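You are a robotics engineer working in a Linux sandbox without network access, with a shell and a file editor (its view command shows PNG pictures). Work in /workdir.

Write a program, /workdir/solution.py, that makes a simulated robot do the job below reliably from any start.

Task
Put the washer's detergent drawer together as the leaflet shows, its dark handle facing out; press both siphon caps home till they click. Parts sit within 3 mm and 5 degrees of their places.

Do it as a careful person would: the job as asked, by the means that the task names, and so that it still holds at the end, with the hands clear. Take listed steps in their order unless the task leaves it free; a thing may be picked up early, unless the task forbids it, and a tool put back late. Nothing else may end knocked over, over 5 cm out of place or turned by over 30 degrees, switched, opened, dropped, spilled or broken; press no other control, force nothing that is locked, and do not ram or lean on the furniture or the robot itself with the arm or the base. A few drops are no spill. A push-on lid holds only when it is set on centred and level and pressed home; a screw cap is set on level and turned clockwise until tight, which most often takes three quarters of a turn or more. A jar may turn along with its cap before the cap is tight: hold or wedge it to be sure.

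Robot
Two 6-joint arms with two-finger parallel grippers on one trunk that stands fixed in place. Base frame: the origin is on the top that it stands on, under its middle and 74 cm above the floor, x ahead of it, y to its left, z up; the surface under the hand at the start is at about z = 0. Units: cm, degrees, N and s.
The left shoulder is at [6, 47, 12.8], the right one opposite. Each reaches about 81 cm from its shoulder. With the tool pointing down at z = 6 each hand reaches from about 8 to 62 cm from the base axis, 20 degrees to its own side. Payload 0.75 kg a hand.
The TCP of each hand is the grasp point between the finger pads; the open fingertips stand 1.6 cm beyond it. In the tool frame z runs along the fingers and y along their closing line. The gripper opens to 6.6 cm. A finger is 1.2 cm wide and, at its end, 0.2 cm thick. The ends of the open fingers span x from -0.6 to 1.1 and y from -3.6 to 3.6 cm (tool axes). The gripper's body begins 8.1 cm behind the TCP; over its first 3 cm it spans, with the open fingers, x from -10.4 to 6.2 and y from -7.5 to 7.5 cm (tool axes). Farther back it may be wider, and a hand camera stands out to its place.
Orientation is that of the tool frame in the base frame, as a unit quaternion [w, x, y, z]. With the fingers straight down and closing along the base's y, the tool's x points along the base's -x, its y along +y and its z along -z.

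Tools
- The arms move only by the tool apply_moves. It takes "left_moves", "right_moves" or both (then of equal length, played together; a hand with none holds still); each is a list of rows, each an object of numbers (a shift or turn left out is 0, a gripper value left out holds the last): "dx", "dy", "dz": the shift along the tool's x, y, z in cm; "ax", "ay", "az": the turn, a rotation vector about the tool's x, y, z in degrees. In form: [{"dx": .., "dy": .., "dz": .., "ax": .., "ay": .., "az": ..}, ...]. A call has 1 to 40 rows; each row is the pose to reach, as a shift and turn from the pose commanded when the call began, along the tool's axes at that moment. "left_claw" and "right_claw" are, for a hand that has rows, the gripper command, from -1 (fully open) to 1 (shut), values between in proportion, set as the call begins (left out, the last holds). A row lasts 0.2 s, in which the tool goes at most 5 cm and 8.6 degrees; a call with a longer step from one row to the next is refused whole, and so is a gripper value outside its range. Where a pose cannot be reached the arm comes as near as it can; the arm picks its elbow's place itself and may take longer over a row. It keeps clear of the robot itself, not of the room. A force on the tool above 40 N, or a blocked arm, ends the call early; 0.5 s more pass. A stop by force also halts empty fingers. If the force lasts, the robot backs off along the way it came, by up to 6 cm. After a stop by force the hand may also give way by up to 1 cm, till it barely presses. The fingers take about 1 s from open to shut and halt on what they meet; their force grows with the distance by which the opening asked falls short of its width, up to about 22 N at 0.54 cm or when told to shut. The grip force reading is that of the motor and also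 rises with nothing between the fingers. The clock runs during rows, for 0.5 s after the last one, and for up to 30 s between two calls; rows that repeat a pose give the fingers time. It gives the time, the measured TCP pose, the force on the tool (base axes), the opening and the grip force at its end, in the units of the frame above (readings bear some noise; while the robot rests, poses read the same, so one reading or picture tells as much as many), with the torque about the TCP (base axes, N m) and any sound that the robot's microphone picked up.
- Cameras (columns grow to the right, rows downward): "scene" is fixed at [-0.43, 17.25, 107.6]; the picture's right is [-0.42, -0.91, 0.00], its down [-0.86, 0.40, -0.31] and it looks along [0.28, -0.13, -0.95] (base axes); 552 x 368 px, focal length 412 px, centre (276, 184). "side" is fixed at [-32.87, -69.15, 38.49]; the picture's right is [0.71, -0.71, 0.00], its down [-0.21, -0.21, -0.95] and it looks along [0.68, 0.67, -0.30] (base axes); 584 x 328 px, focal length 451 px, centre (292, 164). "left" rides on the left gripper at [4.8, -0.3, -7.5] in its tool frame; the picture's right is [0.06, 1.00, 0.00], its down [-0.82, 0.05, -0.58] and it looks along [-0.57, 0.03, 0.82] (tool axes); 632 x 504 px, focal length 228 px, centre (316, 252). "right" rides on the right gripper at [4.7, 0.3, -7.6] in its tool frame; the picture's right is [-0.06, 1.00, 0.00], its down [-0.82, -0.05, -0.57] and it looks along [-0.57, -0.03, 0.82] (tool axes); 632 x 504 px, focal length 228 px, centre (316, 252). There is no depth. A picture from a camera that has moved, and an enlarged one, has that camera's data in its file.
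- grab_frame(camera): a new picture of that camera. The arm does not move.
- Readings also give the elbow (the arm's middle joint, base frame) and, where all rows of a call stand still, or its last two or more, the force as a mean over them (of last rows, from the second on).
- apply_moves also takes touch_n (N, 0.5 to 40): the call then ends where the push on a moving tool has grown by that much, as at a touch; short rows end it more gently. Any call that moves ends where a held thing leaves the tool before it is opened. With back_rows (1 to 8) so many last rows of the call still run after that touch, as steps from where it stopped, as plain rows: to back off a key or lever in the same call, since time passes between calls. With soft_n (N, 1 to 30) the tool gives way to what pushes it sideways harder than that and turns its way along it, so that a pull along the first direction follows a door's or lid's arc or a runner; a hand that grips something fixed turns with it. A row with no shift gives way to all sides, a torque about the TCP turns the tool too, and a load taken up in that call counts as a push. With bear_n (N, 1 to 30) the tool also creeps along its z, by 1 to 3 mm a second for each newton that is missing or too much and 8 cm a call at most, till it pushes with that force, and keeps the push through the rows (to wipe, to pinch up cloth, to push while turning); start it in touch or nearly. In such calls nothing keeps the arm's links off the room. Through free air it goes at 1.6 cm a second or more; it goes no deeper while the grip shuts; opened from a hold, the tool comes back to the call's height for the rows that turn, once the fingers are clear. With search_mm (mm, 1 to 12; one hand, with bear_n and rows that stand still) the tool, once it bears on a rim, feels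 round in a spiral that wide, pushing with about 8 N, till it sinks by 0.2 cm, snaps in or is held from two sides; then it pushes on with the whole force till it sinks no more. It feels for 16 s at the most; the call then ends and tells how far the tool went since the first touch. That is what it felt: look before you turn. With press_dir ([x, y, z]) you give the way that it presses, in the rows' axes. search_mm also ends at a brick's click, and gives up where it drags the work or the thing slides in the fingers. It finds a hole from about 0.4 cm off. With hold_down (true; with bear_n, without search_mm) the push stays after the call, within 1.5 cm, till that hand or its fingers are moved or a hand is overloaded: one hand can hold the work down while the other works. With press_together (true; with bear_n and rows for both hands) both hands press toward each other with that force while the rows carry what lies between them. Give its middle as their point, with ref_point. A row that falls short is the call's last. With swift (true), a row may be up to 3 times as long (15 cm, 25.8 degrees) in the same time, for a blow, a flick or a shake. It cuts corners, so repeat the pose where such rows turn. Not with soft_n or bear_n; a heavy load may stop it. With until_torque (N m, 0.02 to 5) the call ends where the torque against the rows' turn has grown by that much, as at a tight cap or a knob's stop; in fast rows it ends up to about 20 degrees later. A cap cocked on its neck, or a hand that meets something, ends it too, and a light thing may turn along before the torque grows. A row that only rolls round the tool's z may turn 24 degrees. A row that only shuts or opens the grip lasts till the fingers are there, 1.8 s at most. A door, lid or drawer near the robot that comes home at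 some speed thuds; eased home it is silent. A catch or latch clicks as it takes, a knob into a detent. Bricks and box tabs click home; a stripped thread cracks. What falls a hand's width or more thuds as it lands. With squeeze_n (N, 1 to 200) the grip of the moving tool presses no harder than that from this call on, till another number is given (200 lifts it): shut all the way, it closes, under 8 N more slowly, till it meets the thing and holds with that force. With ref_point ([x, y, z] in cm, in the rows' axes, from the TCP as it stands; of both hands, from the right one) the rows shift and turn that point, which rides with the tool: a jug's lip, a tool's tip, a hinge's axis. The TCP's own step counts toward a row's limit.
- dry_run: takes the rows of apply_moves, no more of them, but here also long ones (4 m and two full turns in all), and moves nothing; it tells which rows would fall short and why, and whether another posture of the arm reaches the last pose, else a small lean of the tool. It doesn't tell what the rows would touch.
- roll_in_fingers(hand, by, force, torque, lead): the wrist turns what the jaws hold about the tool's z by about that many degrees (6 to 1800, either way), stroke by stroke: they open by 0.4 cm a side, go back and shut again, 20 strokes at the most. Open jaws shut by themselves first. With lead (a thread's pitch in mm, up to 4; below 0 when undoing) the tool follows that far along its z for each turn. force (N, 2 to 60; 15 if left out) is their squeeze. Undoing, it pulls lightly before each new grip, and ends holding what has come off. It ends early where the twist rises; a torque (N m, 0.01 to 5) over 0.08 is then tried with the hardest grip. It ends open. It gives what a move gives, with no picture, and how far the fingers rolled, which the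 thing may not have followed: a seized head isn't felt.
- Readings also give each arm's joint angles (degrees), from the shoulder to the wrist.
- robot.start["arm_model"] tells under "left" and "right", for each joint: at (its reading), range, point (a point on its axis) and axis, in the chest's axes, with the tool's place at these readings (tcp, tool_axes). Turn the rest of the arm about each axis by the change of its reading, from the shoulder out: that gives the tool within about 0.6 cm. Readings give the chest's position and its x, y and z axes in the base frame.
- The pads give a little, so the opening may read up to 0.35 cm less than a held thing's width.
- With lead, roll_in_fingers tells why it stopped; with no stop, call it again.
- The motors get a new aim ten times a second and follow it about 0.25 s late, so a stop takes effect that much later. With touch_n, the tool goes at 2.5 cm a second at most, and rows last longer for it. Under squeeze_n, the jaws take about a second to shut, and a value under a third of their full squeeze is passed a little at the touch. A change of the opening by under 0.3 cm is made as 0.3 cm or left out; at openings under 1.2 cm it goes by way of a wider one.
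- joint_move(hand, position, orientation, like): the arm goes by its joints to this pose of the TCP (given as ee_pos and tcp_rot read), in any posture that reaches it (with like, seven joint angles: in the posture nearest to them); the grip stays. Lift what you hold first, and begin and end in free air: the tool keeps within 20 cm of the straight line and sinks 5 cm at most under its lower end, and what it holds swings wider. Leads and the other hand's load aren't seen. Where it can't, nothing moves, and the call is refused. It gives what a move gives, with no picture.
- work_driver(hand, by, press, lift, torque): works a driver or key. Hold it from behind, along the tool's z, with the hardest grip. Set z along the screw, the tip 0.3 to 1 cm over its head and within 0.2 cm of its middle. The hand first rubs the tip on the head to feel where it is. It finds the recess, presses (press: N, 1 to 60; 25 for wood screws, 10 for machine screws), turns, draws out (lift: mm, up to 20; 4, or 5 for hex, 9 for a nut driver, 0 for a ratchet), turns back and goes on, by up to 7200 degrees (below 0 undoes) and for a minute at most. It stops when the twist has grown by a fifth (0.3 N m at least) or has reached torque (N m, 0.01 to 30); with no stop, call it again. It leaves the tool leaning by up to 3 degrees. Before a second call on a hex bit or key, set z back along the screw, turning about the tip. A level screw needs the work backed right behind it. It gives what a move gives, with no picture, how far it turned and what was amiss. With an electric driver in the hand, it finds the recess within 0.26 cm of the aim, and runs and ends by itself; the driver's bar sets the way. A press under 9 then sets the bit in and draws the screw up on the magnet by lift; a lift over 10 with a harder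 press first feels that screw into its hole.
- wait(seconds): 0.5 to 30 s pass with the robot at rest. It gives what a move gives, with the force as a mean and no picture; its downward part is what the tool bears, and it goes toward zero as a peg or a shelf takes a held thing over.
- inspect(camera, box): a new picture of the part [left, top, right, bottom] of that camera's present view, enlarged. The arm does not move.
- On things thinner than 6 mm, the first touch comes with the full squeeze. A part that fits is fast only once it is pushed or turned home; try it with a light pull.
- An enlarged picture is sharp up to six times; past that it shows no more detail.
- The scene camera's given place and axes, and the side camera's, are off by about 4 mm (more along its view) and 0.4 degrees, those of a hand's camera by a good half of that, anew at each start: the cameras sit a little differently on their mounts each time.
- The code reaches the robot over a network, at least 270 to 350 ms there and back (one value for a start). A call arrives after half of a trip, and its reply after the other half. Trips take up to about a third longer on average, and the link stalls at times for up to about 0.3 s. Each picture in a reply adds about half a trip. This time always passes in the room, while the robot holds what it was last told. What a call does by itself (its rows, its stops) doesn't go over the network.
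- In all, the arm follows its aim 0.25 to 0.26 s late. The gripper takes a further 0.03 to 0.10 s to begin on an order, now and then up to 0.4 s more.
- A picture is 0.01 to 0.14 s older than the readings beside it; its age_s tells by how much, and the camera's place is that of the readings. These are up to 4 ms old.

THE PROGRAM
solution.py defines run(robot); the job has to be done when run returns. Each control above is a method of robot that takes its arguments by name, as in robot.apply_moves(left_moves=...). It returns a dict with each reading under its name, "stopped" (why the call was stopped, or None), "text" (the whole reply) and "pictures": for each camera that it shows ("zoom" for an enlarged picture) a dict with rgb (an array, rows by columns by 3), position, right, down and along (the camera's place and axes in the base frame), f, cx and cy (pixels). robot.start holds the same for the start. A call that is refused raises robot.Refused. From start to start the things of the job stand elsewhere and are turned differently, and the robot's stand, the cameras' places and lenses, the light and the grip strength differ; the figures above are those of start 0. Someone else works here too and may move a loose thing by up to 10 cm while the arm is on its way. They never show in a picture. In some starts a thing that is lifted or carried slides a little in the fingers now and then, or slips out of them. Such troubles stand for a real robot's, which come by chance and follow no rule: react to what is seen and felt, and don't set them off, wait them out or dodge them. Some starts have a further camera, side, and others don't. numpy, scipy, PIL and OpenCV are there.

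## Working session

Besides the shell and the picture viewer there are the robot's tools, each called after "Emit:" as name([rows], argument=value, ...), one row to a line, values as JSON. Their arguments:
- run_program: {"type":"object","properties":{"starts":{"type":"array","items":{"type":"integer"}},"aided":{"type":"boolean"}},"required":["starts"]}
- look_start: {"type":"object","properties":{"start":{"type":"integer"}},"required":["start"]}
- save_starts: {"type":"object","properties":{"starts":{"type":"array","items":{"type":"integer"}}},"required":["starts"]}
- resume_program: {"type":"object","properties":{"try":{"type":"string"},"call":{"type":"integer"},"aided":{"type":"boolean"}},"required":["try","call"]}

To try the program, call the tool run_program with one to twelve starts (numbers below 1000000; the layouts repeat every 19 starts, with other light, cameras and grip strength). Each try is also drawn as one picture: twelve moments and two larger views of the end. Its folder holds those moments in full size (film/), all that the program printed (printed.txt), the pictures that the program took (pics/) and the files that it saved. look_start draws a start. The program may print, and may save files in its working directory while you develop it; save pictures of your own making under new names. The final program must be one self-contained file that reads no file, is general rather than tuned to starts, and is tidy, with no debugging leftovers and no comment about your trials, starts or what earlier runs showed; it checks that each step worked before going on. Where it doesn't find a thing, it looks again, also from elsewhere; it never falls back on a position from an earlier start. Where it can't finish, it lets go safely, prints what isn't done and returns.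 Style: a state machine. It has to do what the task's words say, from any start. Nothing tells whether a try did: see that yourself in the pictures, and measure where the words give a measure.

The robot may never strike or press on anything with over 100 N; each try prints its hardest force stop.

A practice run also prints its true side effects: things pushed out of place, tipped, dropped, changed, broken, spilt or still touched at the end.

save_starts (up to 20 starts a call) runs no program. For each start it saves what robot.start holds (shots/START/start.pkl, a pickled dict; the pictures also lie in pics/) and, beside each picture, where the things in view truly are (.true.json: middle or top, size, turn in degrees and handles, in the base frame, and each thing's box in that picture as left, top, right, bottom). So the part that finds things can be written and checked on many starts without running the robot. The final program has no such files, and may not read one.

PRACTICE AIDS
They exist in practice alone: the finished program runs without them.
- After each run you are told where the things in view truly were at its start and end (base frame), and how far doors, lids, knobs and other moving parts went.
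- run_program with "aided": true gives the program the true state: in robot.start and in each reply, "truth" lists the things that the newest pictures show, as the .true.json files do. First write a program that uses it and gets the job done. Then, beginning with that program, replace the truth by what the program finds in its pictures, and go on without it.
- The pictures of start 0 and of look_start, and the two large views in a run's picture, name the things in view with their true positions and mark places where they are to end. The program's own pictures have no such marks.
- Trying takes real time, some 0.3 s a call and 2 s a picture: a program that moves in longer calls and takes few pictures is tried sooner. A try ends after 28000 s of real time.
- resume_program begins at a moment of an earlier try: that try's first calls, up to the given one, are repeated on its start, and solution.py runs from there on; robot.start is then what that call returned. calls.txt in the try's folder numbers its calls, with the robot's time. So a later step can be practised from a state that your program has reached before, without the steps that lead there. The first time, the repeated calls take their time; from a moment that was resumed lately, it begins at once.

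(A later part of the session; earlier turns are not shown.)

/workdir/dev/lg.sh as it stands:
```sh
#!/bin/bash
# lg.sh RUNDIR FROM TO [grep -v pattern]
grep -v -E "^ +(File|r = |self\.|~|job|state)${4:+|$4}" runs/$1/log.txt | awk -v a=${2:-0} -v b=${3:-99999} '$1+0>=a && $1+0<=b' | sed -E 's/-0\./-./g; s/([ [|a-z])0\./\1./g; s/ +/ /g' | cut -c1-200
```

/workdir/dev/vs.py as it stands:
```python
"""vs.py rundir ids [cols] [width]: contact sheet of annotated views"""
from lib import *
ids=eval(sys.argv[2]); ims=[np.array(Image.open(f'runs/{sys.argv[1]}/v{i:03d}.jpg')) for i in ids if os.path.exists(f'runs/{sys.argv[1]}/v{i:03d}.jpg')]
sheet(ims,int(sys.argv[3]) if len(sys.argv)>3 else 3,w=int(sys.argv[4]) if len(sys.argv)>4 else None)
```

View /workdir/tmp/a.png

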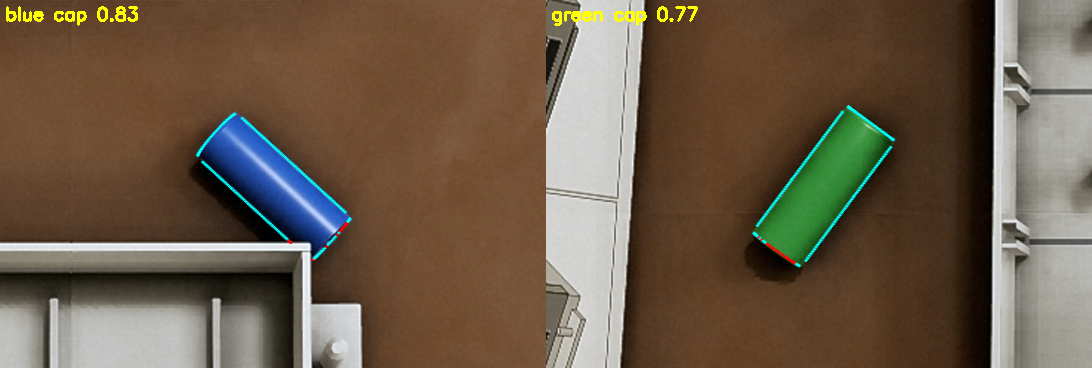

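Emit:
run_program(starts=[0,5,13,1,2,3,4,7])

```text
start 0: the program ran to its end; ended at 1301 s after 605 calls; force stops 0; side effects: none; picture: runs/021_start0/film.png
truly, at the start (base frame, cm): detergent drawer body middle [21.8, -3.4, 2.2], turned -67.0 degrees; divider wall middle [25.0, 21.8, 3.7], turned -85.0 degrees; divider wall middle [25.7, 12.8, 3.7], turned -85.0 degrees; liquid gate middle [25.4, 17.3, 3.7], turned -85.0 degrees; softener insert middle [24.2, -33.2, 2.9], turned -7.0 degrees; bleach insert middle [46.3, -31.1, 2.9], turned -148.0 degrees; drawer fascia middle [27.1, -23.1, 3.0], turned 1.0 degrees; blue siphon cap middle [39.0, 10.0, 1.1], turned -75.0 degrees; green siphon cap middle [8.5, -27.1, 1.1], turned 56.0 degrees; slotted holder middle [25.4, 17.3, 1.1], turned -85.0 degrees
truly, at the end (base frame, cm): detergent drawer body middle [22.2, -3.7, 2.2], turned -67.0 degrees; divider wall middle [24.3, -5.8, 3.3], turned 112.0 degrees; divider wall middle [22.1, -0.8, 3.3], turned -67.0 degrees; liquid gate middle [21.9, 2.3, 3.3], turned 22.0 degrees; softener insert middle [19.4, -4.8, 3.3], turned -67.0 degrees; bleach insert middle [21.5, -9.8, 3.3], turned 112.0 degrees; drawer fascia middle [12.8, -7.6, 3.8], turned -67.0 degrees; blue siphon cap middle [28.9, -1.0, 3.2], turned 41.0 degrees; green siphon cap middle [31.0, -6.0, 3.2], turned -38.0 degrees; slotted holder middle [25.3, 17.5, 1.1], turned -86.0 degrees
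calls 605 real 1794 seated 8

start 5: the program ran to its end; ended at 1160 s after 556 calls; force stops 0; side effects: none; picture: runs/021_start5/film.png
truly, at the start (base frame, cm): detergent drawer body middle [36.2, 3.2, 2.2], turned -96.0 degrees; divider wall middle [40.1, 28.6, 3.7], turned -100.0 degrees; divider wall middle [38.6, 19.7, 3.7], turned -100.0 degrees; liquid gate middle [39.3, 24.1, 3.7], turned -100.0 degrees; softener insert middle [34.7, -13.4, 2.9], turned -97.0 degrees; bleach insert middle [32.7, -20.8, 2.9], turned 95.0 degrees; drawer fascia middle [23.5, -21.4, 3.0], turned -109.0 degrees; blue siphon cap middle [48.5, -22.8, 1.1], turned 62.0 degrees; green siphon cap middle [45.7, -11.8, 1.1], turned 114.0 degrees; slotted holder middle [39.3, 24.1, 1.1], turned -100.0 degrees; leaflet middle [64.4, 6.3, 13.3], turned -90.0 degrees
truly, at the end (base frame, cm): detergent drawer body middle [36.6, 3.2, 2.2], turned -96.0 degrees; divider wall middle [37.9, 5.8, 3.3], turned -96.0 degrees; divider wall middle [37.4, 0.4, 3.3], turned -96.0 degrees; liquid gate middle [39.3, 8.6, 3.3], turned 174.0 degrees; softener insert middle [33.8, 3.6, 3.3], turned -96.0 degrees; bleach insert middle [33.2, -1.8, 3.3], turned 84.0 degrees; drawer fascia middle [26.6, 4.3, 3.8], turned -96.0 degrees; blue siphon cap middle [43.9, 2.5, 3.2], turned -107.0 degrees; green siphon cap middle [43.3, -3.0, 3.3], turned -89.0 degrees; slotted holder middle [39.3, 24.3, 1.1], turned -100.0 degrees
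calls 556 real 1616 seated 8

start 13: the program ran to its end; ended at 1122 s after 515 calls; force stops 0; side effects: soapbox gate is still touched; picture: runs/021_start13/film.png
truly, at the start (base frame, cm): detergent drawer body middle [32.9, -5.6, 2.2], turned -83.0 degrees; divider wall middle [34.7, 25.6, 3.7], turned -125.0 degrees; divider wall middle [29.6, 18.2, 3.7], turned -125.0 degrees; liquid gate middle [32.1, 21.9, 3.7], turned -125.0 degrees; softener insert middle [54.8, -31.8, 2.9], turned -58.0 degrees; bleach insert middle [44.7, -24.6, 2.9], turned 167.0 degrees; drawer fascia middle [23.7, -27.0, 3.0], turned 139.0 degrees; blue siphon cap middle [46.4, 11.3, 1.1], turned -29.0 degrees; green siphon cap middle [44.9, -31.8, 1.1], turned 21.0 degrees; slotted holder middle [32.1, 21.9, 1.1], turned -125.0 degrees; leaflet middle [62.8, 0.1, 13.3], turned -86.0 degrees
truly, at the end (base frame, cm): detergent drawer body middle [32.4, -2.6, 2.2], turned -88.0 degrees; divider wall middle [33.3, 0.1, 3.3], turned -88.0 degrees; divider wall middle [33.5, -5.3, 3.3], turned -88.0 degrees; liquid gate middle [25.8, 47.8, 31.3], turned 91.0 degrees; softener insert middle [54.8, -31.8, 2.9], turned -58.0 degrees; bleach insert middle [47.7, -18.2, 2.9], turned 164.0 degrees; drawer fascia middle [23.7, -27.0, 3.0], turned 139.0 degrees; blue siphon cap middle [39.6, -2.3, 3.2], turned 122.0 degrees; green siphon cap middle [39.8, -7.8, 3.2], turned -18.0 degrees; slotted holder middle [32.1, 21.9, 1.1], turned -125.0 degrees
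calls 515 real 1596 seated 4

start 1: the program ran to its end; ended at 148 s after 64 calls; force stops 0; side effects: none; picture: runs/021_start1/film.png
truly, at the start (base frame, cm): detergent drawer body middle [23.5, -0.2, 2.2], turned -81.0 degrees; divider wall middle [24.3, 27.0, 3.7], turned -110.0 degrees; divider wall middle [21.2, 18.5, 3.7], turned -110.0 degrees; liquid gate middle [22.7, 22.8, 3.7], turned -110.0 degrees; softener insert middle [20.2, -37.7, 2.9], turned -6.0 degrees; bleach insert middle [-1.2, -17.5, 2.9], turned 96.0 degrees; drawer fascia middle [13.5, -24.5, 3.0], turned -90.0 degrees; blue siphon cap middle [6.6, -10.5, 1.1], turned -29.0 degrees; green siphon cap middle [28.0, -21.5, 1.1], turned -174.0 degrees; slotted holder middle [22.7, 22.8, 1.1], turned -110.0 degrees; leaflet middle [48.6, 7.3, 13.3], turned -88.0 degrees
truly, at the end (base frame, cm): detergent drawer body middle [23.5, -0.2, 2.2], turned -81.0 degrees; divider wall middle [24.3, 27.0, 3.7], turned -110.0 degrees; divider wall middle [21.2, 18.5, 3.7], turned -110.0 degrees; liquid gate middle [22.7, 22.8, 3.7], turned -110.0 degrees; softener insert middle [20.2, -37.7, 2.9], turned -6.0 degrees; bleach insert middle [-1.2, -17.5, 2.9], turned 96.0 degrees; drawer fascia middle [13.5, -24.5, 3.0], turned -90.0 degrees; blue siphon cap middle [6.6, -10.5, 1.1], turned -29.0 degrees; green siphon cap middle [28.0, -21.5, 1.1], turned -174.0 degrees; leaflet middle [48.6, 7.3, 13.3], turned -88.0 degrees; slotted holder middle [22.7, 22.8, 1.1], turned -110.0 degrees
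calls 64 real 164 seated 0

start 2: the program ran to its end; ended at 575 s after 267 calls; force stops 0; side effects: soapbox wall1 is still touched; picture: runs/021_start2/film.png
truly, at the start (base frame, cm): detergent drawer body middle [18.8, 2.9, 2.2], turned -94.0 degrees; divider wall middle [10.6, 26.3, 3.7], turned -63.0 degrees; divider wall middle [14.7, 18.3, 3.7], turned -63.0 degrees; liquid gate middle [12.6, 22.3, 3.7], turned -63.0 degrees; softener insert middle [4.6, -18.9, 2.9], turned -61.0 degrees; bleach insert middle [23.5, -17.1, 2.9], turned 38.0 degrees; drawer fascia middle [36.6, -27.9, 3.0], turned -174.0 degrees; blue siphon cap middle [13.8, -27.0, 1.1], turned -91.0 degrees; green siphon cap middle [30.5, -15.2, 1.1], turned 92.0 degrees; leaflet middle [44.1, 3.0, 13.3], turned -90.0 degrees; slotted holder middle [12.6, 22.3, 1.1], turned -63.0 degrees
truly, at the end (base frame, cm): detergent drawer body middle [18.8, 2.7, 2.2], turned -95.0 degrees; divider wall middle [11.3, 26.6, 15.9], turned -63.0 degrees; divider wall middle [19.7, -0.1, 3.3], turned -95.0 degrees; liquid gate middle [12.5, 22.6, 3.7], turned -63.0 degrees; softener insert middle [4.6, -18.9, 2.9], turned -61.0 degrees; bleach insert middle [23.4, -17.1, 2.9], turned 38.0 degrees; drawer fascia middle [36.6, -27.9, 3.0], turned -174.0 degrees; blue siphon cap middle [26.0, 2.1, 3.2], turned -98.0 degrees; green siphon cap middle [25.6, -3.4, 3.2], turned -21.0 degrees; slotted holder middle [12.6, 22.5, 1.1], turned -63.0 degrees; leaflet middle [44.1, 3.0, 13.3], turned -90.0 degrees
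calls 267 real 736 seated 3

start 3: the program ran to its end; ended at 1389 s after 610 calls; force stops 0; side effects: soapbox gate is still touched; soapbox gate does not stay where it was left; picture: runs/021_start3/film.png
truly, at the start (base frame, cm): detergent drawer body middle [32.4, 1.2, 2.2], turned 87.0 degrees; divider wall middle [33.2, 24.5, 3.7], turned -87.0 degrees; divider wall middle [33.6, 15.5, 3.7], turned -87.0 degrees; liquid gate middle [33.4, 20.0, 3.7], turned -87.0 degrees; softener insert middle [39.4, -13.7, 2.9], turned -175.0 degrees; bleach insert middle [30.6, -18.6, 2.9], turned -66.0 degrees; drawer fascia middle [11.5, -27.6, 3.0], turned -9.0 degrees; blue siphon cap middle [26.8, -32.1, 1.1], turned 149.0 degrees; green siphon cap middle [42.6, -26.1, 1.1], turned 12.0 degrees; slotted holder middle [33.4, 20.0, 1.1], turned -87.0 degrees; leaflet middle [56.8, -1.6, 13.3], turned -91.0 degrees
truly, at the end (base frame, cm): detergent drawer body middle [32.8, -0.1, 2.2], turned 85.0 degrees; divider wall middle [31.4, -2.7, 3.3], turned -95.0 degrees; divider wall middle [32.0, 2.7, 3.3], turned 85.0 degrees; liquid gate middle [30.2, -5.6, 4.1], turned 175.0 degrees; softener insert middle [39.4, -13.7, 2.9], turned -175.0 degrees; bleach insert middle [30.6, -18.6, 2.9], turned -66.0 degrees; drawer fascia middle [11.5, -27.6, 3.0], turned -9.0 degrees; blue siphon cap middle [25.5, 0.5, 3.2], turned -9.0 degrees; green siphon cap middle [26.0, 6.0, 3.2], turned -43.0 degrees; leaflet middle [56.8, -1.6, 13.3], turned -91.0 degrees; slotted holder middle [33.3, 20.1, 1.1], turned -87.0 degrees
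calls 610 real 2061 seated 4

start 4: the program ran to its end; ended at 883 s after 385 calls; force stops 0; side effects: soapbox wall2 is still touched; picture: runs/021_start4/film.png
truly, at the start (base frame, cm): detergent drawer body middle [22.7, -3.0, 2.2], turned -172.0 degrees; divider wall middle [31.5, 24.8, 3.7], turned -70.0 degrees; divider wall middle [34.5, 16.3, 3.7], turned -70.0 degrees; liquid gate middle [33.0, 20.5, 3.7], turned -70.0 degrees; softener insert middle [41.9, -19.8, 2.9], turned -36.0 degrees; bleach insert middle [38.4, -38.9, 2.9], turned 119.0 degrees; drawer fascia middle [25.3, -19.8, 3.0], turned 11.0 degrees; blue siphon cap middle [46.8, -38.0, 1.1], turned -129.0 degrees; green siphon cap middle [36.6, -29.7, 1.1], turned 104.0 degrees; slotted holder middle [33.0, 20.5, 1.1], turned -70.0 degrees; leaflet middle [59.2, 3.9, 13.3], turned -89.0 degrees
truly, at the end (base frame, cm): detergent drawer body middle [25.0, -1.0, 2.2], turned -160.0 degrees; divider wall middle [31.4, 24.9, 3.7], turned -70.0 degrees; divider wall middle [22.2, -1.6, 8.3], turned -161.0 degrees; liquid gate middle [32.9, 20.6, 3.7], turned -70.0 degrees; softener insert middle [41.9, -19.8, 2.9], turned -36.0 degrees; bleach insert middle [30.7, -35.0, 2.9], turned 120.0 degrees; drawer fascia middle [25.3, -19.8, 3.0], turned 11.0 degrees; blue siphon cap middle [27.5, -7.8, 3.2], turned -59.0 degrees; green siphon cap middle [22.3, -9.7, 3.2], turned -64.0 degrees; slotted holder middle [32.9, 20.6, 1.1], turned -70.0 degrees; leaflet middle [59.2, 3.9, 13.3], turned -89.0 degrees
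calls 385 real 1208 seated 2

start 7: the program ran to its end; ended at 1351 s after 637 calls; force stops 0; side effects: none; picture: runs/021_start7/film.png
truly, at the start (base frame, cm): detergent drawer body middle [27.5, -2.3, 2.2], turned -103.0 degrees; divider wall middle [29.0, 23.5, 3.7], turned -107.0 degrees; divider wall middle [26.3, 14.9, 3.7], turned -107.0 degrees; liquid gate middle [27.6, 19.2, 3.7], turned -107.0 degrees; softener insert middle [2.8, -11.3, 2.9], turned -64.0 degrees; bleach insert middle [54.5, -28.1, 2.9], turned 136.0 degrees; drawer fascia middle [28.1, -31.1, 3.0], turned -87.0 degrees; blue siphon cap middle [35.2, -18.9, 1.1], turned -103.0 degrees; green siphon cap middle [42.4, -25.8, 1.1], turned -82.0 degrees; slotted holder middle [27.6, 19.2, 1.1], turned -107.0 degrees
truly, at the end (base frame, cm): detergent drawer body middle [27.8, -2.2, 2.2], turned -100.0 degrees; divider wall middle [29.4, 0.3, 3.3], turned -100.0 degrees; divider wall middle [28.5, -5.1, 3.3], turned 80.0 degrees; liquid gate middle [30.8, 3.0, 3.3], turned 170.0 degrees; softener insert middle [24.9, -1.6, 3.3], turned -100.0 degrees; bleach insert middle [23.9, -7.0, 3.3], turned 81.0 degrees; drawer fascia middle [17.9, -0.6, 3.8], turned -100.0 degrees; blue siphon cap middle [34.9, -3.5, 3.2], turned -58.0 degrees; green siphon cap middle [34.0, -8.9, 3.2], turned -26.0 degrees; slotted holder middle [27.6, 19.2, 1.1], turned -108.0 degrees
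calls 637 real 1905 seated 8
```

```bash
cd /workdir; for s in 0 5 13 1 2 3 4 7; do echo == $s; grep -E 'Setback|TAKE' runs/021_start$s/log.txt | cut -c1-130; done
```

```text
== 0
  43   117 TAKE park blue cap left cost 4.4 lean 0>0
  67   168 TAKE seat blue cap left cost 2.5 lean 43>47
 129   294 TAKE park green cap right cost 7.4 lean 20>20
 149   335 TAKE seat green cap right cost 2.6 lean 36>54
 197   440 TAKE seat right divider left cost 0.5 lean 12>12
 279   598 TAKE seat left divider left cost 0.3 lean 12>12
 320   673 Setback: the left divider does not sit in its place.
 327   694 TAKE seat left divider right cost 0.8 lean 12>12
 343   735 Setback: the left arm was stopped: stopped in row 31 (left hand): the arm was blocked (upper arm on something outside);
 395   848 TAKE seat gate left cost 1.2 lean 0>0
 437   936 TAKE seat softener insert right cost 0.3 lean 11>12
 500  1067 TAKE seat bleach insert right cost 0.1 lean 1>0
 564  1200 TAKE seat fascia right cost 1.6 lean 24>24
== 5
  43   121 TAKE park blue cap right cost 4.2 lean 0>0
  63   164 TAKE seat blue cap right cost 2.5 lean 43>47
 124   290 TAKE park green cap right cost 4.4 lean 0>0
 145   335 TAKE seat green cap right cost 2.5 lean 43>47
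 201   453 TAKE seat right divider left cost 0.2 lean 12>12
 263   566 TAKE seat left divider left cost 0.1 lean 0>0
 310   655 TAKE seat gate left cost 0.0 lean 0>0
 357   747 TAKE seat softener insert right cost 0.2 lean 12>12
 434   899 TAKE seat bleach insert right cost 0.1 lean 0>0
 510  1050 TAKE seat fascia right cost 0.3 lean 12>12
== 13
  44   127 TAKE park blue cap left cost 4.5 lean 0>0
  66   174 TAKE seat blue cap left cost 2.6 lean 43>47
 120   291 TAKE park green cap right cost 4.1 lean 0>0
 145   333 TAKE seat green cap right cost 2.6 lean 43>47
 196   441 TAKE shove drawer left cost 1.8 lean 1>1
 215   485 TAKE seat right divider left cost 1.1 lean 12>13
 261   575 TAKE seat left divider left cost 0.1 lean 0>1
 305   663 TAKE seat gate left cost 0.1 lean 0>1
 348   742 Setback: the gate does not sit in its place.
 353   757 TAKE seat gate left cost 0.5 lean 4>1
 358   770 Setback: the gate is not where it was.
 364   781 TAKE seat gate left cost 0.4 lean 3>1
 401   856 Setback: the gate is not to be seen.
 433   930 Setback: the gate is not to be seen.
 470  1012 Setback: the gate is not to be seen.
 503  1089 Setback: the gate has turned in the fingers.
 512  1118 Setback: the left arm finds no free way.
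 515  1122 Setback: the left arm finds no free way.
== 1
  20    42 Setback: the left arm was stopped: stopped in row 29 (left hand): the arm was blocked (upper arm on something outside);
  26    55 Setback: the blue cap is not where it was.
  32    70 Setback: the blue cap is not where it was.
  38    84 Setback: the blue cap is not where it was.
  44    98 Setback: the blue cap is not where it was.
  50   114 Setback: the blue cap is not where it was.
  58   134 Setback: the blue cap is not where it was.
  64   147 Setback: the blue cap is not where it was.
== 2
  44   128 TAKE park blue cap right cost 5.0 lean 0>0
  46   132 Setback: the right arm was stopped: right hand out of reach, approached as far as the arm can.
  50   138 TAKE park blue cap right cost 5.1 lean 0>0
  72   181 TAKE seat blue cap right cost 2.7 lean 36>54
 132   300 TAKE park green cap right cost 4.5 lean 0>0
 157   354 TAKE seat green cap right cost 2.6 lean 43>48
 207   457 TAKE seat right divider left cost 0.5 lean 12>12
 252   544 TAKE seat left divider left cost 0.2 lean 12>12
 261   563 Setback: the left arm finds no free way.
 262   566 Setback: the left arm finds no free way.
 263   568 Setback: the left arm finds no free way.
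 264   570 Setback: the left arm finds no free way.
 265   571 Setback: the left arm finds no free way.
 266   573 Setback: the left arm finds no free way.
 267   575 Setback: the left arm finds no free way.
== 3
  45   134 TAKE park blue cap right cost 4.2 lean 1>0
  66   180 TAKE seat blue cap right cost 2.6 lean 43>48
 122   303 TAKE park green cap right cost 4.2 lean 0>0
 144   348 TAKE seat green cap right cost 2.6 lean 43>48
 200   467 TAKE seat right divider left cost 0.1 lean 0>1
 246   560 TAKE seat left divider left cost 0.2 lean 1>1
 296   660 TAKE seat gate left cost 0.3 lean 12>12
 337   746 Setback: the gate is not to be seen.
 369   825 Setback: the gate is not to be seen.
 408   919 Setback: the gate is not to be seen.
 443  1001 Setback: the gate is not to be seen.
 480  1088 Setback: the gate is not to be seen.
 517  1175 Setback: the gate is not to be seen.
 549  1254 Setback: the gate is not to be seen.
 610  1388 Setback: the gate is not to be seen.
== 4
  48   141 TAKE park blue cap right cost 4.1 lean 0>0
  71   181 TAKE seat blue cap right cost 2.5 lean 43>47
 126   300 TAKE park green cap right cost 4.2 lean 0>0
 146   336 TAKE seat green cap right cost 2.5 lean 43>47
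 151   349 Setback: the green cap is not where it was.
 157   361 TAKE seat green cap right cost 2.5 lean 43>47
 162   374 Setback: the green cap is not where it was.
 168   386 TAKE seat green cap right cost 2.5 lean 43>47
 200   454 Setback: the green cap is not to be seen.
 233   530 Setback: the green cap is not to be seen.
 279   637 TAKE seat right divider left cost 1.5 lean 12>13
 313   700 Setback: the drawer is not where it was.
 360   802 Setback: the right divider has turned in the fingers.
 371   840 Setback: the drawer is not where it was.
 385   882 Setback: the right divider has turned in the fingers.
== 7
  43   123 TAKE seat blue cap right cost 3.4 lean 36>55
  93   226 TAKE seat green cap right cost 2.7 lean 44>48
 142   328 TAKE seat right divider left cost 0.8 lean 0>1
 210   462 Setback: the left arm cannot reach its aim.
 211   464 Setback: the left arm cannot reach its aim.
 212   466 Setback: the left arm cannot reach its aim.
 213   468 Setback: the left arm cannot reach its aim.
 214   469 Setback: the left arm cannot reach its aim.
 219   484 TAKE seat right divider right cost 0.1 lean 0>1
 265   577 TAKE seat left divider left cost 0.1 lean 0>1
 312   671 TAKE seat gate left cost 0.2 lean 0>1
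 346   732 Setback: the gate is not to be seen.
 395   840 TAKE park softener insert right cost 8.2 lean 55>55
 415   886 TAKE seat softener insert right cost 0.2 lean 0>1
 481  1018 TAKE seat bleach insert right cost 1.5 lean 0>0
 548  1157 TAKE park fascia right cost 7.2 lean 1>0
 568  1197 TAKE seat fascia left cost 5.3 lean 46>46
```

```bash
cd /workdir; dev/lg.sh 021_start3 296 372 'confirm|learn'; echo; dev/lg.sh 021_start13 305 360 'confirm|learn|at \['
```

```text
 296 660 TAKE seat gate left cost .3 lean 12>12
 299 670 look gate [32.6 19.7 2.8] drift [.02 -.07 -.12|.0 .0 .0] 102:l ga.75
 301 672 look gate [32.6 19.7 2.8] drift [.04 -.08 -.18|.0 .1 .0] 103:l ga.76
 304 678 take opening .19 slip [.05 .00 .08|.0 -.1 .0] 
 307 695 at [-.27 .11 7.24|-.7 .3 -.2] [-1. 1. 2.]
 311 702 observe [-.41 -.02 7.09|-.8 .0 -.5] grip [-.01 -.02 .31|-.1 -.1 -.2] dr [30.6 .8 86.2] 104:l dr.91 ga.51 | 105:r dr.85 ga.77
 312 706 at [.38 -.57 5.62|-.2 -.7 1.2] [ 4. -8. 2.]
 313 708 at [.03 .12 3.89|.4 -.3 .0] [ 2. -3. 2.]
 315 708 observe [.04 .15 3.85|.5 -.5 -.1] grip [-.01 -.02 .28|.0 -.2 -.2] dr [30.6 .9 86.4] 106:l dr.93 ga.42 | 107:r dr.87 ga.82
 316 712 at [.29 -.44 4.91|.1 -.3 1.0] [-1. -1. -2.]
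 317 714 at [.07 .19 4.02|.2 -.3 .1] [-1. 1. .]
 318 716 at [.22 -.39 5.27|-.3 -.1 1.0] [ 4. -6. -.]
 319 718 at [-.02 -.06 4.45|-.1 -.1 -.0] [ 1. -. 3.]
 320 720 at [.24 -.38 4.89|-.4 -.3 1.1] [ . -2. -3.]
 321 722 at [-.04 .12 4.27|.3 .1 .0] [ 2. -2. 2.]
 322 724 at [.27 -.34 4.89|-.2 -.3 1.3] [-1. . -4.]
 323 726 at [-.02 .10 4.17|.0 -.2 -.0] [-2. 4. -1.]
 324 728 at [-.08 .16 3.74|.2 -.0 -.5] [ 2. -1. 6.]
 325 730 at [-.07 .15 3.66|.2 -.0 -.4] [ 2. -3. 3.]
 326 731 at [-.02 .13 3.53|.2 -.0 -.4] [ 2. -2. 3.]
 327 733 at [-.02 .12 3.48|.2 -.0 -.4] [ 1. -. 2.]
 329 733 observe [-.04 .04 3.49|.1 .4 -.2] grip [.02 -.02 .18|-.0 -.4 -.1] dr [30.5 .9 86.4] 108:l dr.92 ga.57 | 109:r dr.88 ga.81
 330 736 at [-.08 -.02 2.93|-.1 .5 -.1] [ 2. -2. 3.]
 331 739 at [-.02 .03 1.92|-.1 .4 -.1] [ 2. -2. 3.]
 332 741 at [-.07 -.04 1.12|-.1 .4 -.1] [ . -1. 2.]
 333 743 at [-.09 -.02 .26|-.0 .4 -.2] [ 1. -1. 2.]
 334 744 at [-.15 -.11 -.00|-.2 .6 -.2] [ 2. -2. 14.]
 335 746 at [-.18 -.12 -.00|-.2 .7 -.1] [ 2. -1. 12.]
 337 746 !! observe the gate is not to be seen 110:l dr.39 ga.54 | 111:r dr.88 ga.08
 337 746 Setback: the gate is not to be seen.
 338 754 at [-.11 -.22 8.04|-.2 .7 -.1] [-. 1. -3.]
 346 787 at [-.26 .27 6.77|-.3 -.4 -.1] [-4. 7. -1.]
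 350 794 observe [-.50 .07 6.67|-.5 -.9 -.2] grip [-.03 -.03 .30|-.2 .1 -.1] dr [30.5 .8 86.6] 114:l dr.90 ga.48 | 115:r dr.86 ga.68
 351 798 at [-.36 .24 5.47|-.6 -.1 .2] [ 5. -10. 2.]
 352 800 at [.06 -.03 4.49|-.3 -.3 .2] [-. -1. 2.]
 354 800 observe [.39 -.08 4.25|-.1 -.9 .5] grip [.27 -.03 .06|-.1 .9 .2] dr [30.5 .8 86.5] 116:l dr.92 ga.35 | 117:r dr.86 ga.71
 355 804 at [-.06 .27 5.17|-.3 -.2 .5] [ 2. -3. -1.]
 356 807 at [.04 .07 4.35|.0 .0 -.1] [ 1. -1. 3.]
 357 808 at [.08 .04 3.88|.0 -.1 -.1] [ . -2. 2.]
 358 810 at [.05 -.00 3.72|.1 .0 .1] [ . -1. 7.]
 359 811 at [.01 -.12 3.63|-.1 .2 .1] [ . -. 5.]
 360 813 at [.07 -.12 3.26|.1 .0 .1] [ 1. -1. 2.]
 362 813 observe [-.02 -.03 3.40|.2 .6 -.5] grip [.04 -.02 .18|.2 .3 -.0] dr [30.5 .6 86.9] 118:l dr.93 ga.57 | 119:r dr.80 ga.70
 363 817 at [.15 .04 2.37|.4 .2 -.5] [ 1. -3. 4.]
 364 819 at [.13 -.00 1.36|.5 .1 -.6] [ 1. -2. 3.]
 365 821 at [.16 -.01 .52|.3 .1 -.4] [ 1. -1. 2.]
 366 823 at [.15 -.01 -.06|.3 .2 -.5] [ . -2. 10.]
 367 825 at [.12 -.01 -.06|.2 .3 -.5] [ 1. -2. 10.]
 369 825 !! observe the gate is not to be seen 120:l dr.29 ga.60 | 121:r dr.75 ga.00
 369 825 Setback: the gate is not to be seen.
 370 832 at [.01 .56 7.86|.2 .3 -.0] [-. 1. -4.]

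 305 663 TAKE seat gate left cost .1 lean 0>1
 308 670 look gate [ 32.2 22. 145.1] drift [.03 .01 -.16|-.0 -.0 -.0] 110:l ga.75
 310 673 look gate [ 32.2 21.8 145. ] drift [.04 -.06 -.24|-.1 -.0 .0] 111:l ga.68
 315 684 take opening .20 slip [.03 .00 -.08|.0 -.1 .0] 
 321 699 observe [-.04 .19 6.91|.5 .5 .6] grip [-.10 .02 .22|-.2 -.1 .6] dr [ 34.1 -2.6 -88. ] 112:l dr.91 ga.46 | 113:r dr.84 ga.78
 325 705 observe [.03 .04 4.47|-.0 .3 .7] grip [-.02 -.00 .28|-.2 -.3 .9] dr [ 34.1 -2.6 -88.2] 114:l dr.91 ga.63 | 115:r dr.82 ga.78
 336 724 observe [-.07 .04 3.36|.4 .3 .3] grip [-.03 .00 .27|-.0 -.3 1.0] dr [ 34.1 -2.6 -88.1] 116:l dr.87 ga.68 | 117:r dr.81 ga.72
 343 735 observe [.64 .09 -.30|.8 -8.0 -.1] grip [-.30 .01 -.09|.5 7.7 .7] dr [ 34. -2.6 -88.1] 118:l dr.86 ga.37 | 119:r dr.78 ga.46
 348 742 observe [.43 .26 .07|1.9 -3.1 2.3] grip dr [ 34. -2.6 -88.1] 120:l dr.91 ga.50 | 121:r dr.77 ga.72
 348 742 Setback: the gate does not sit in its place.
 353 757 TAKE seat gate left cost .5 lean 4>1
 356 767 look gate [ 34.9 2.8 -87.2] drift [.00 -.07 .10|-.1 .0 .0] 125:l ga.59
 358 770 !! look the gate is not where it was 126:l ga.53
 358 770 Setback: the gate is not where it was.
```

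```bash
cd /workdir; python dev/vs.py 021_start3 "104,105,108,109,110,111" 3 630
```

```text
(no output)
```

View /workdir/tmp/a.png

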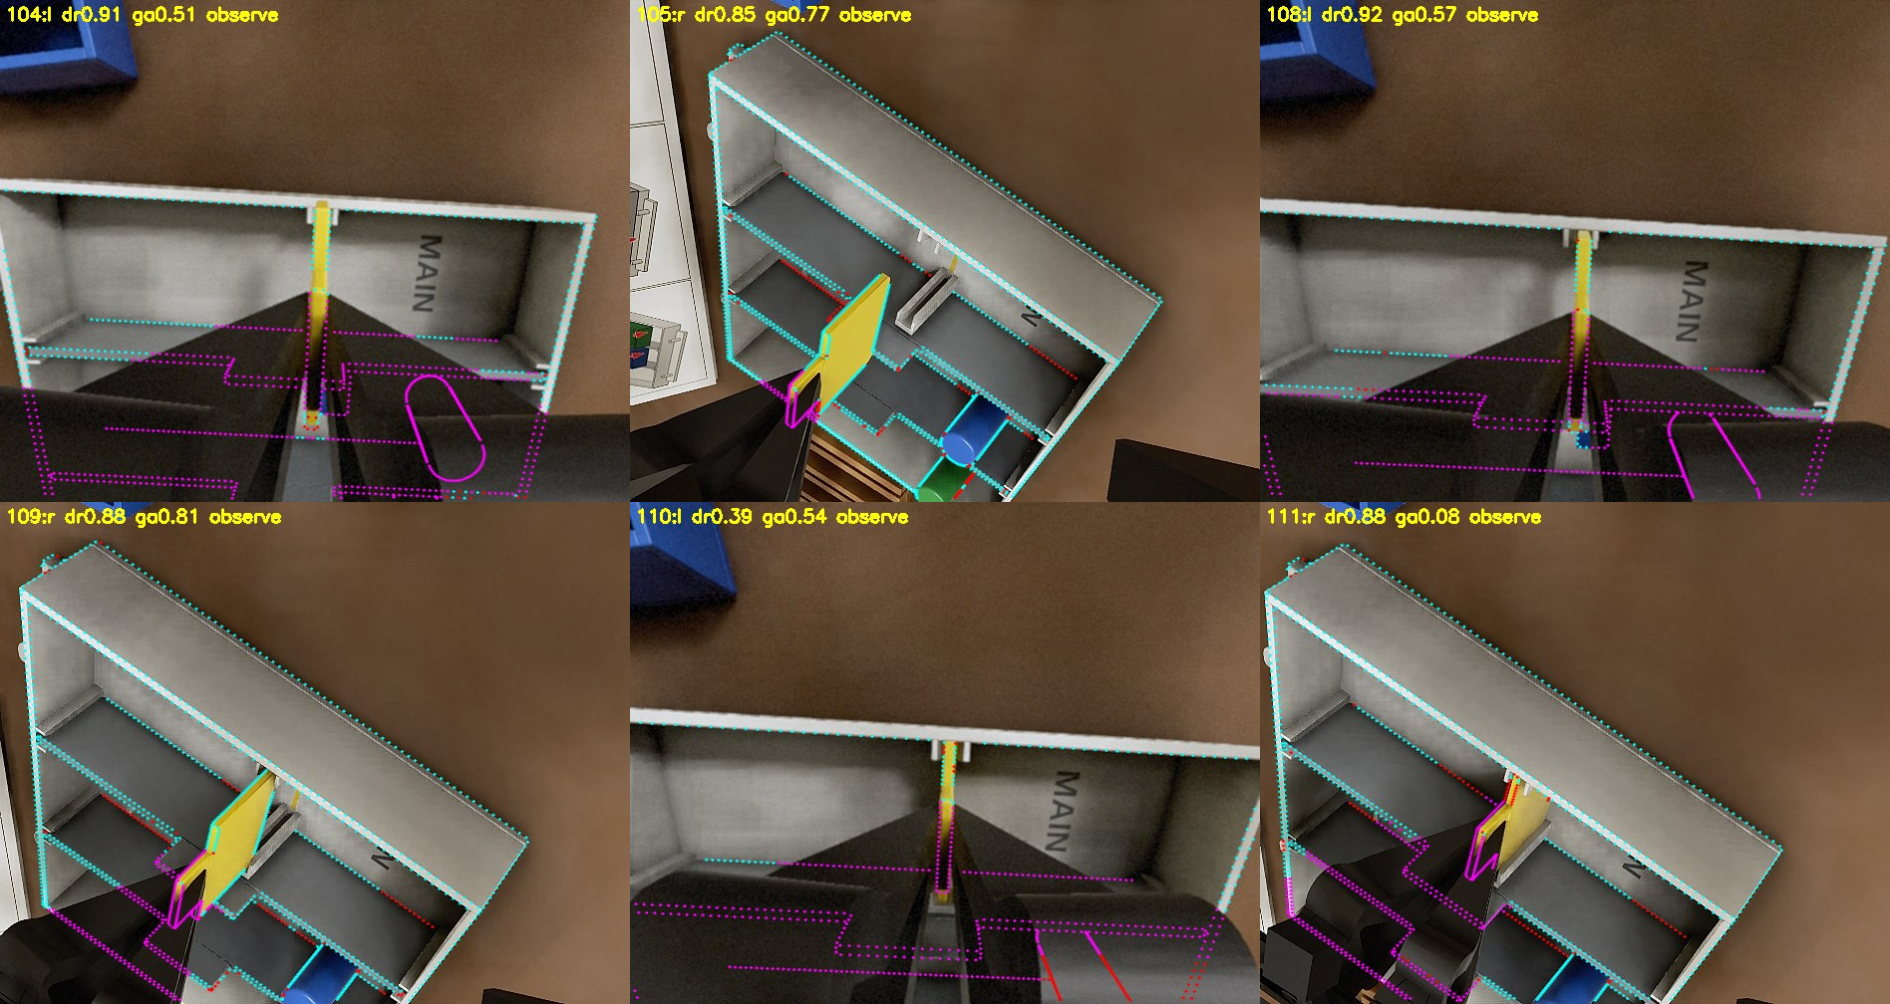

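```bash
cd /workdir; ls runs/021_start13 | grep -v '^v[0-9]'; python dev/vs.py 021_start13 "116,117,118,119,120,121" 3 630
```

```text
arm.pkl
calls.txt
film
film.png
log.txt
pics
printed.txt
solution.py
views.pkl
```

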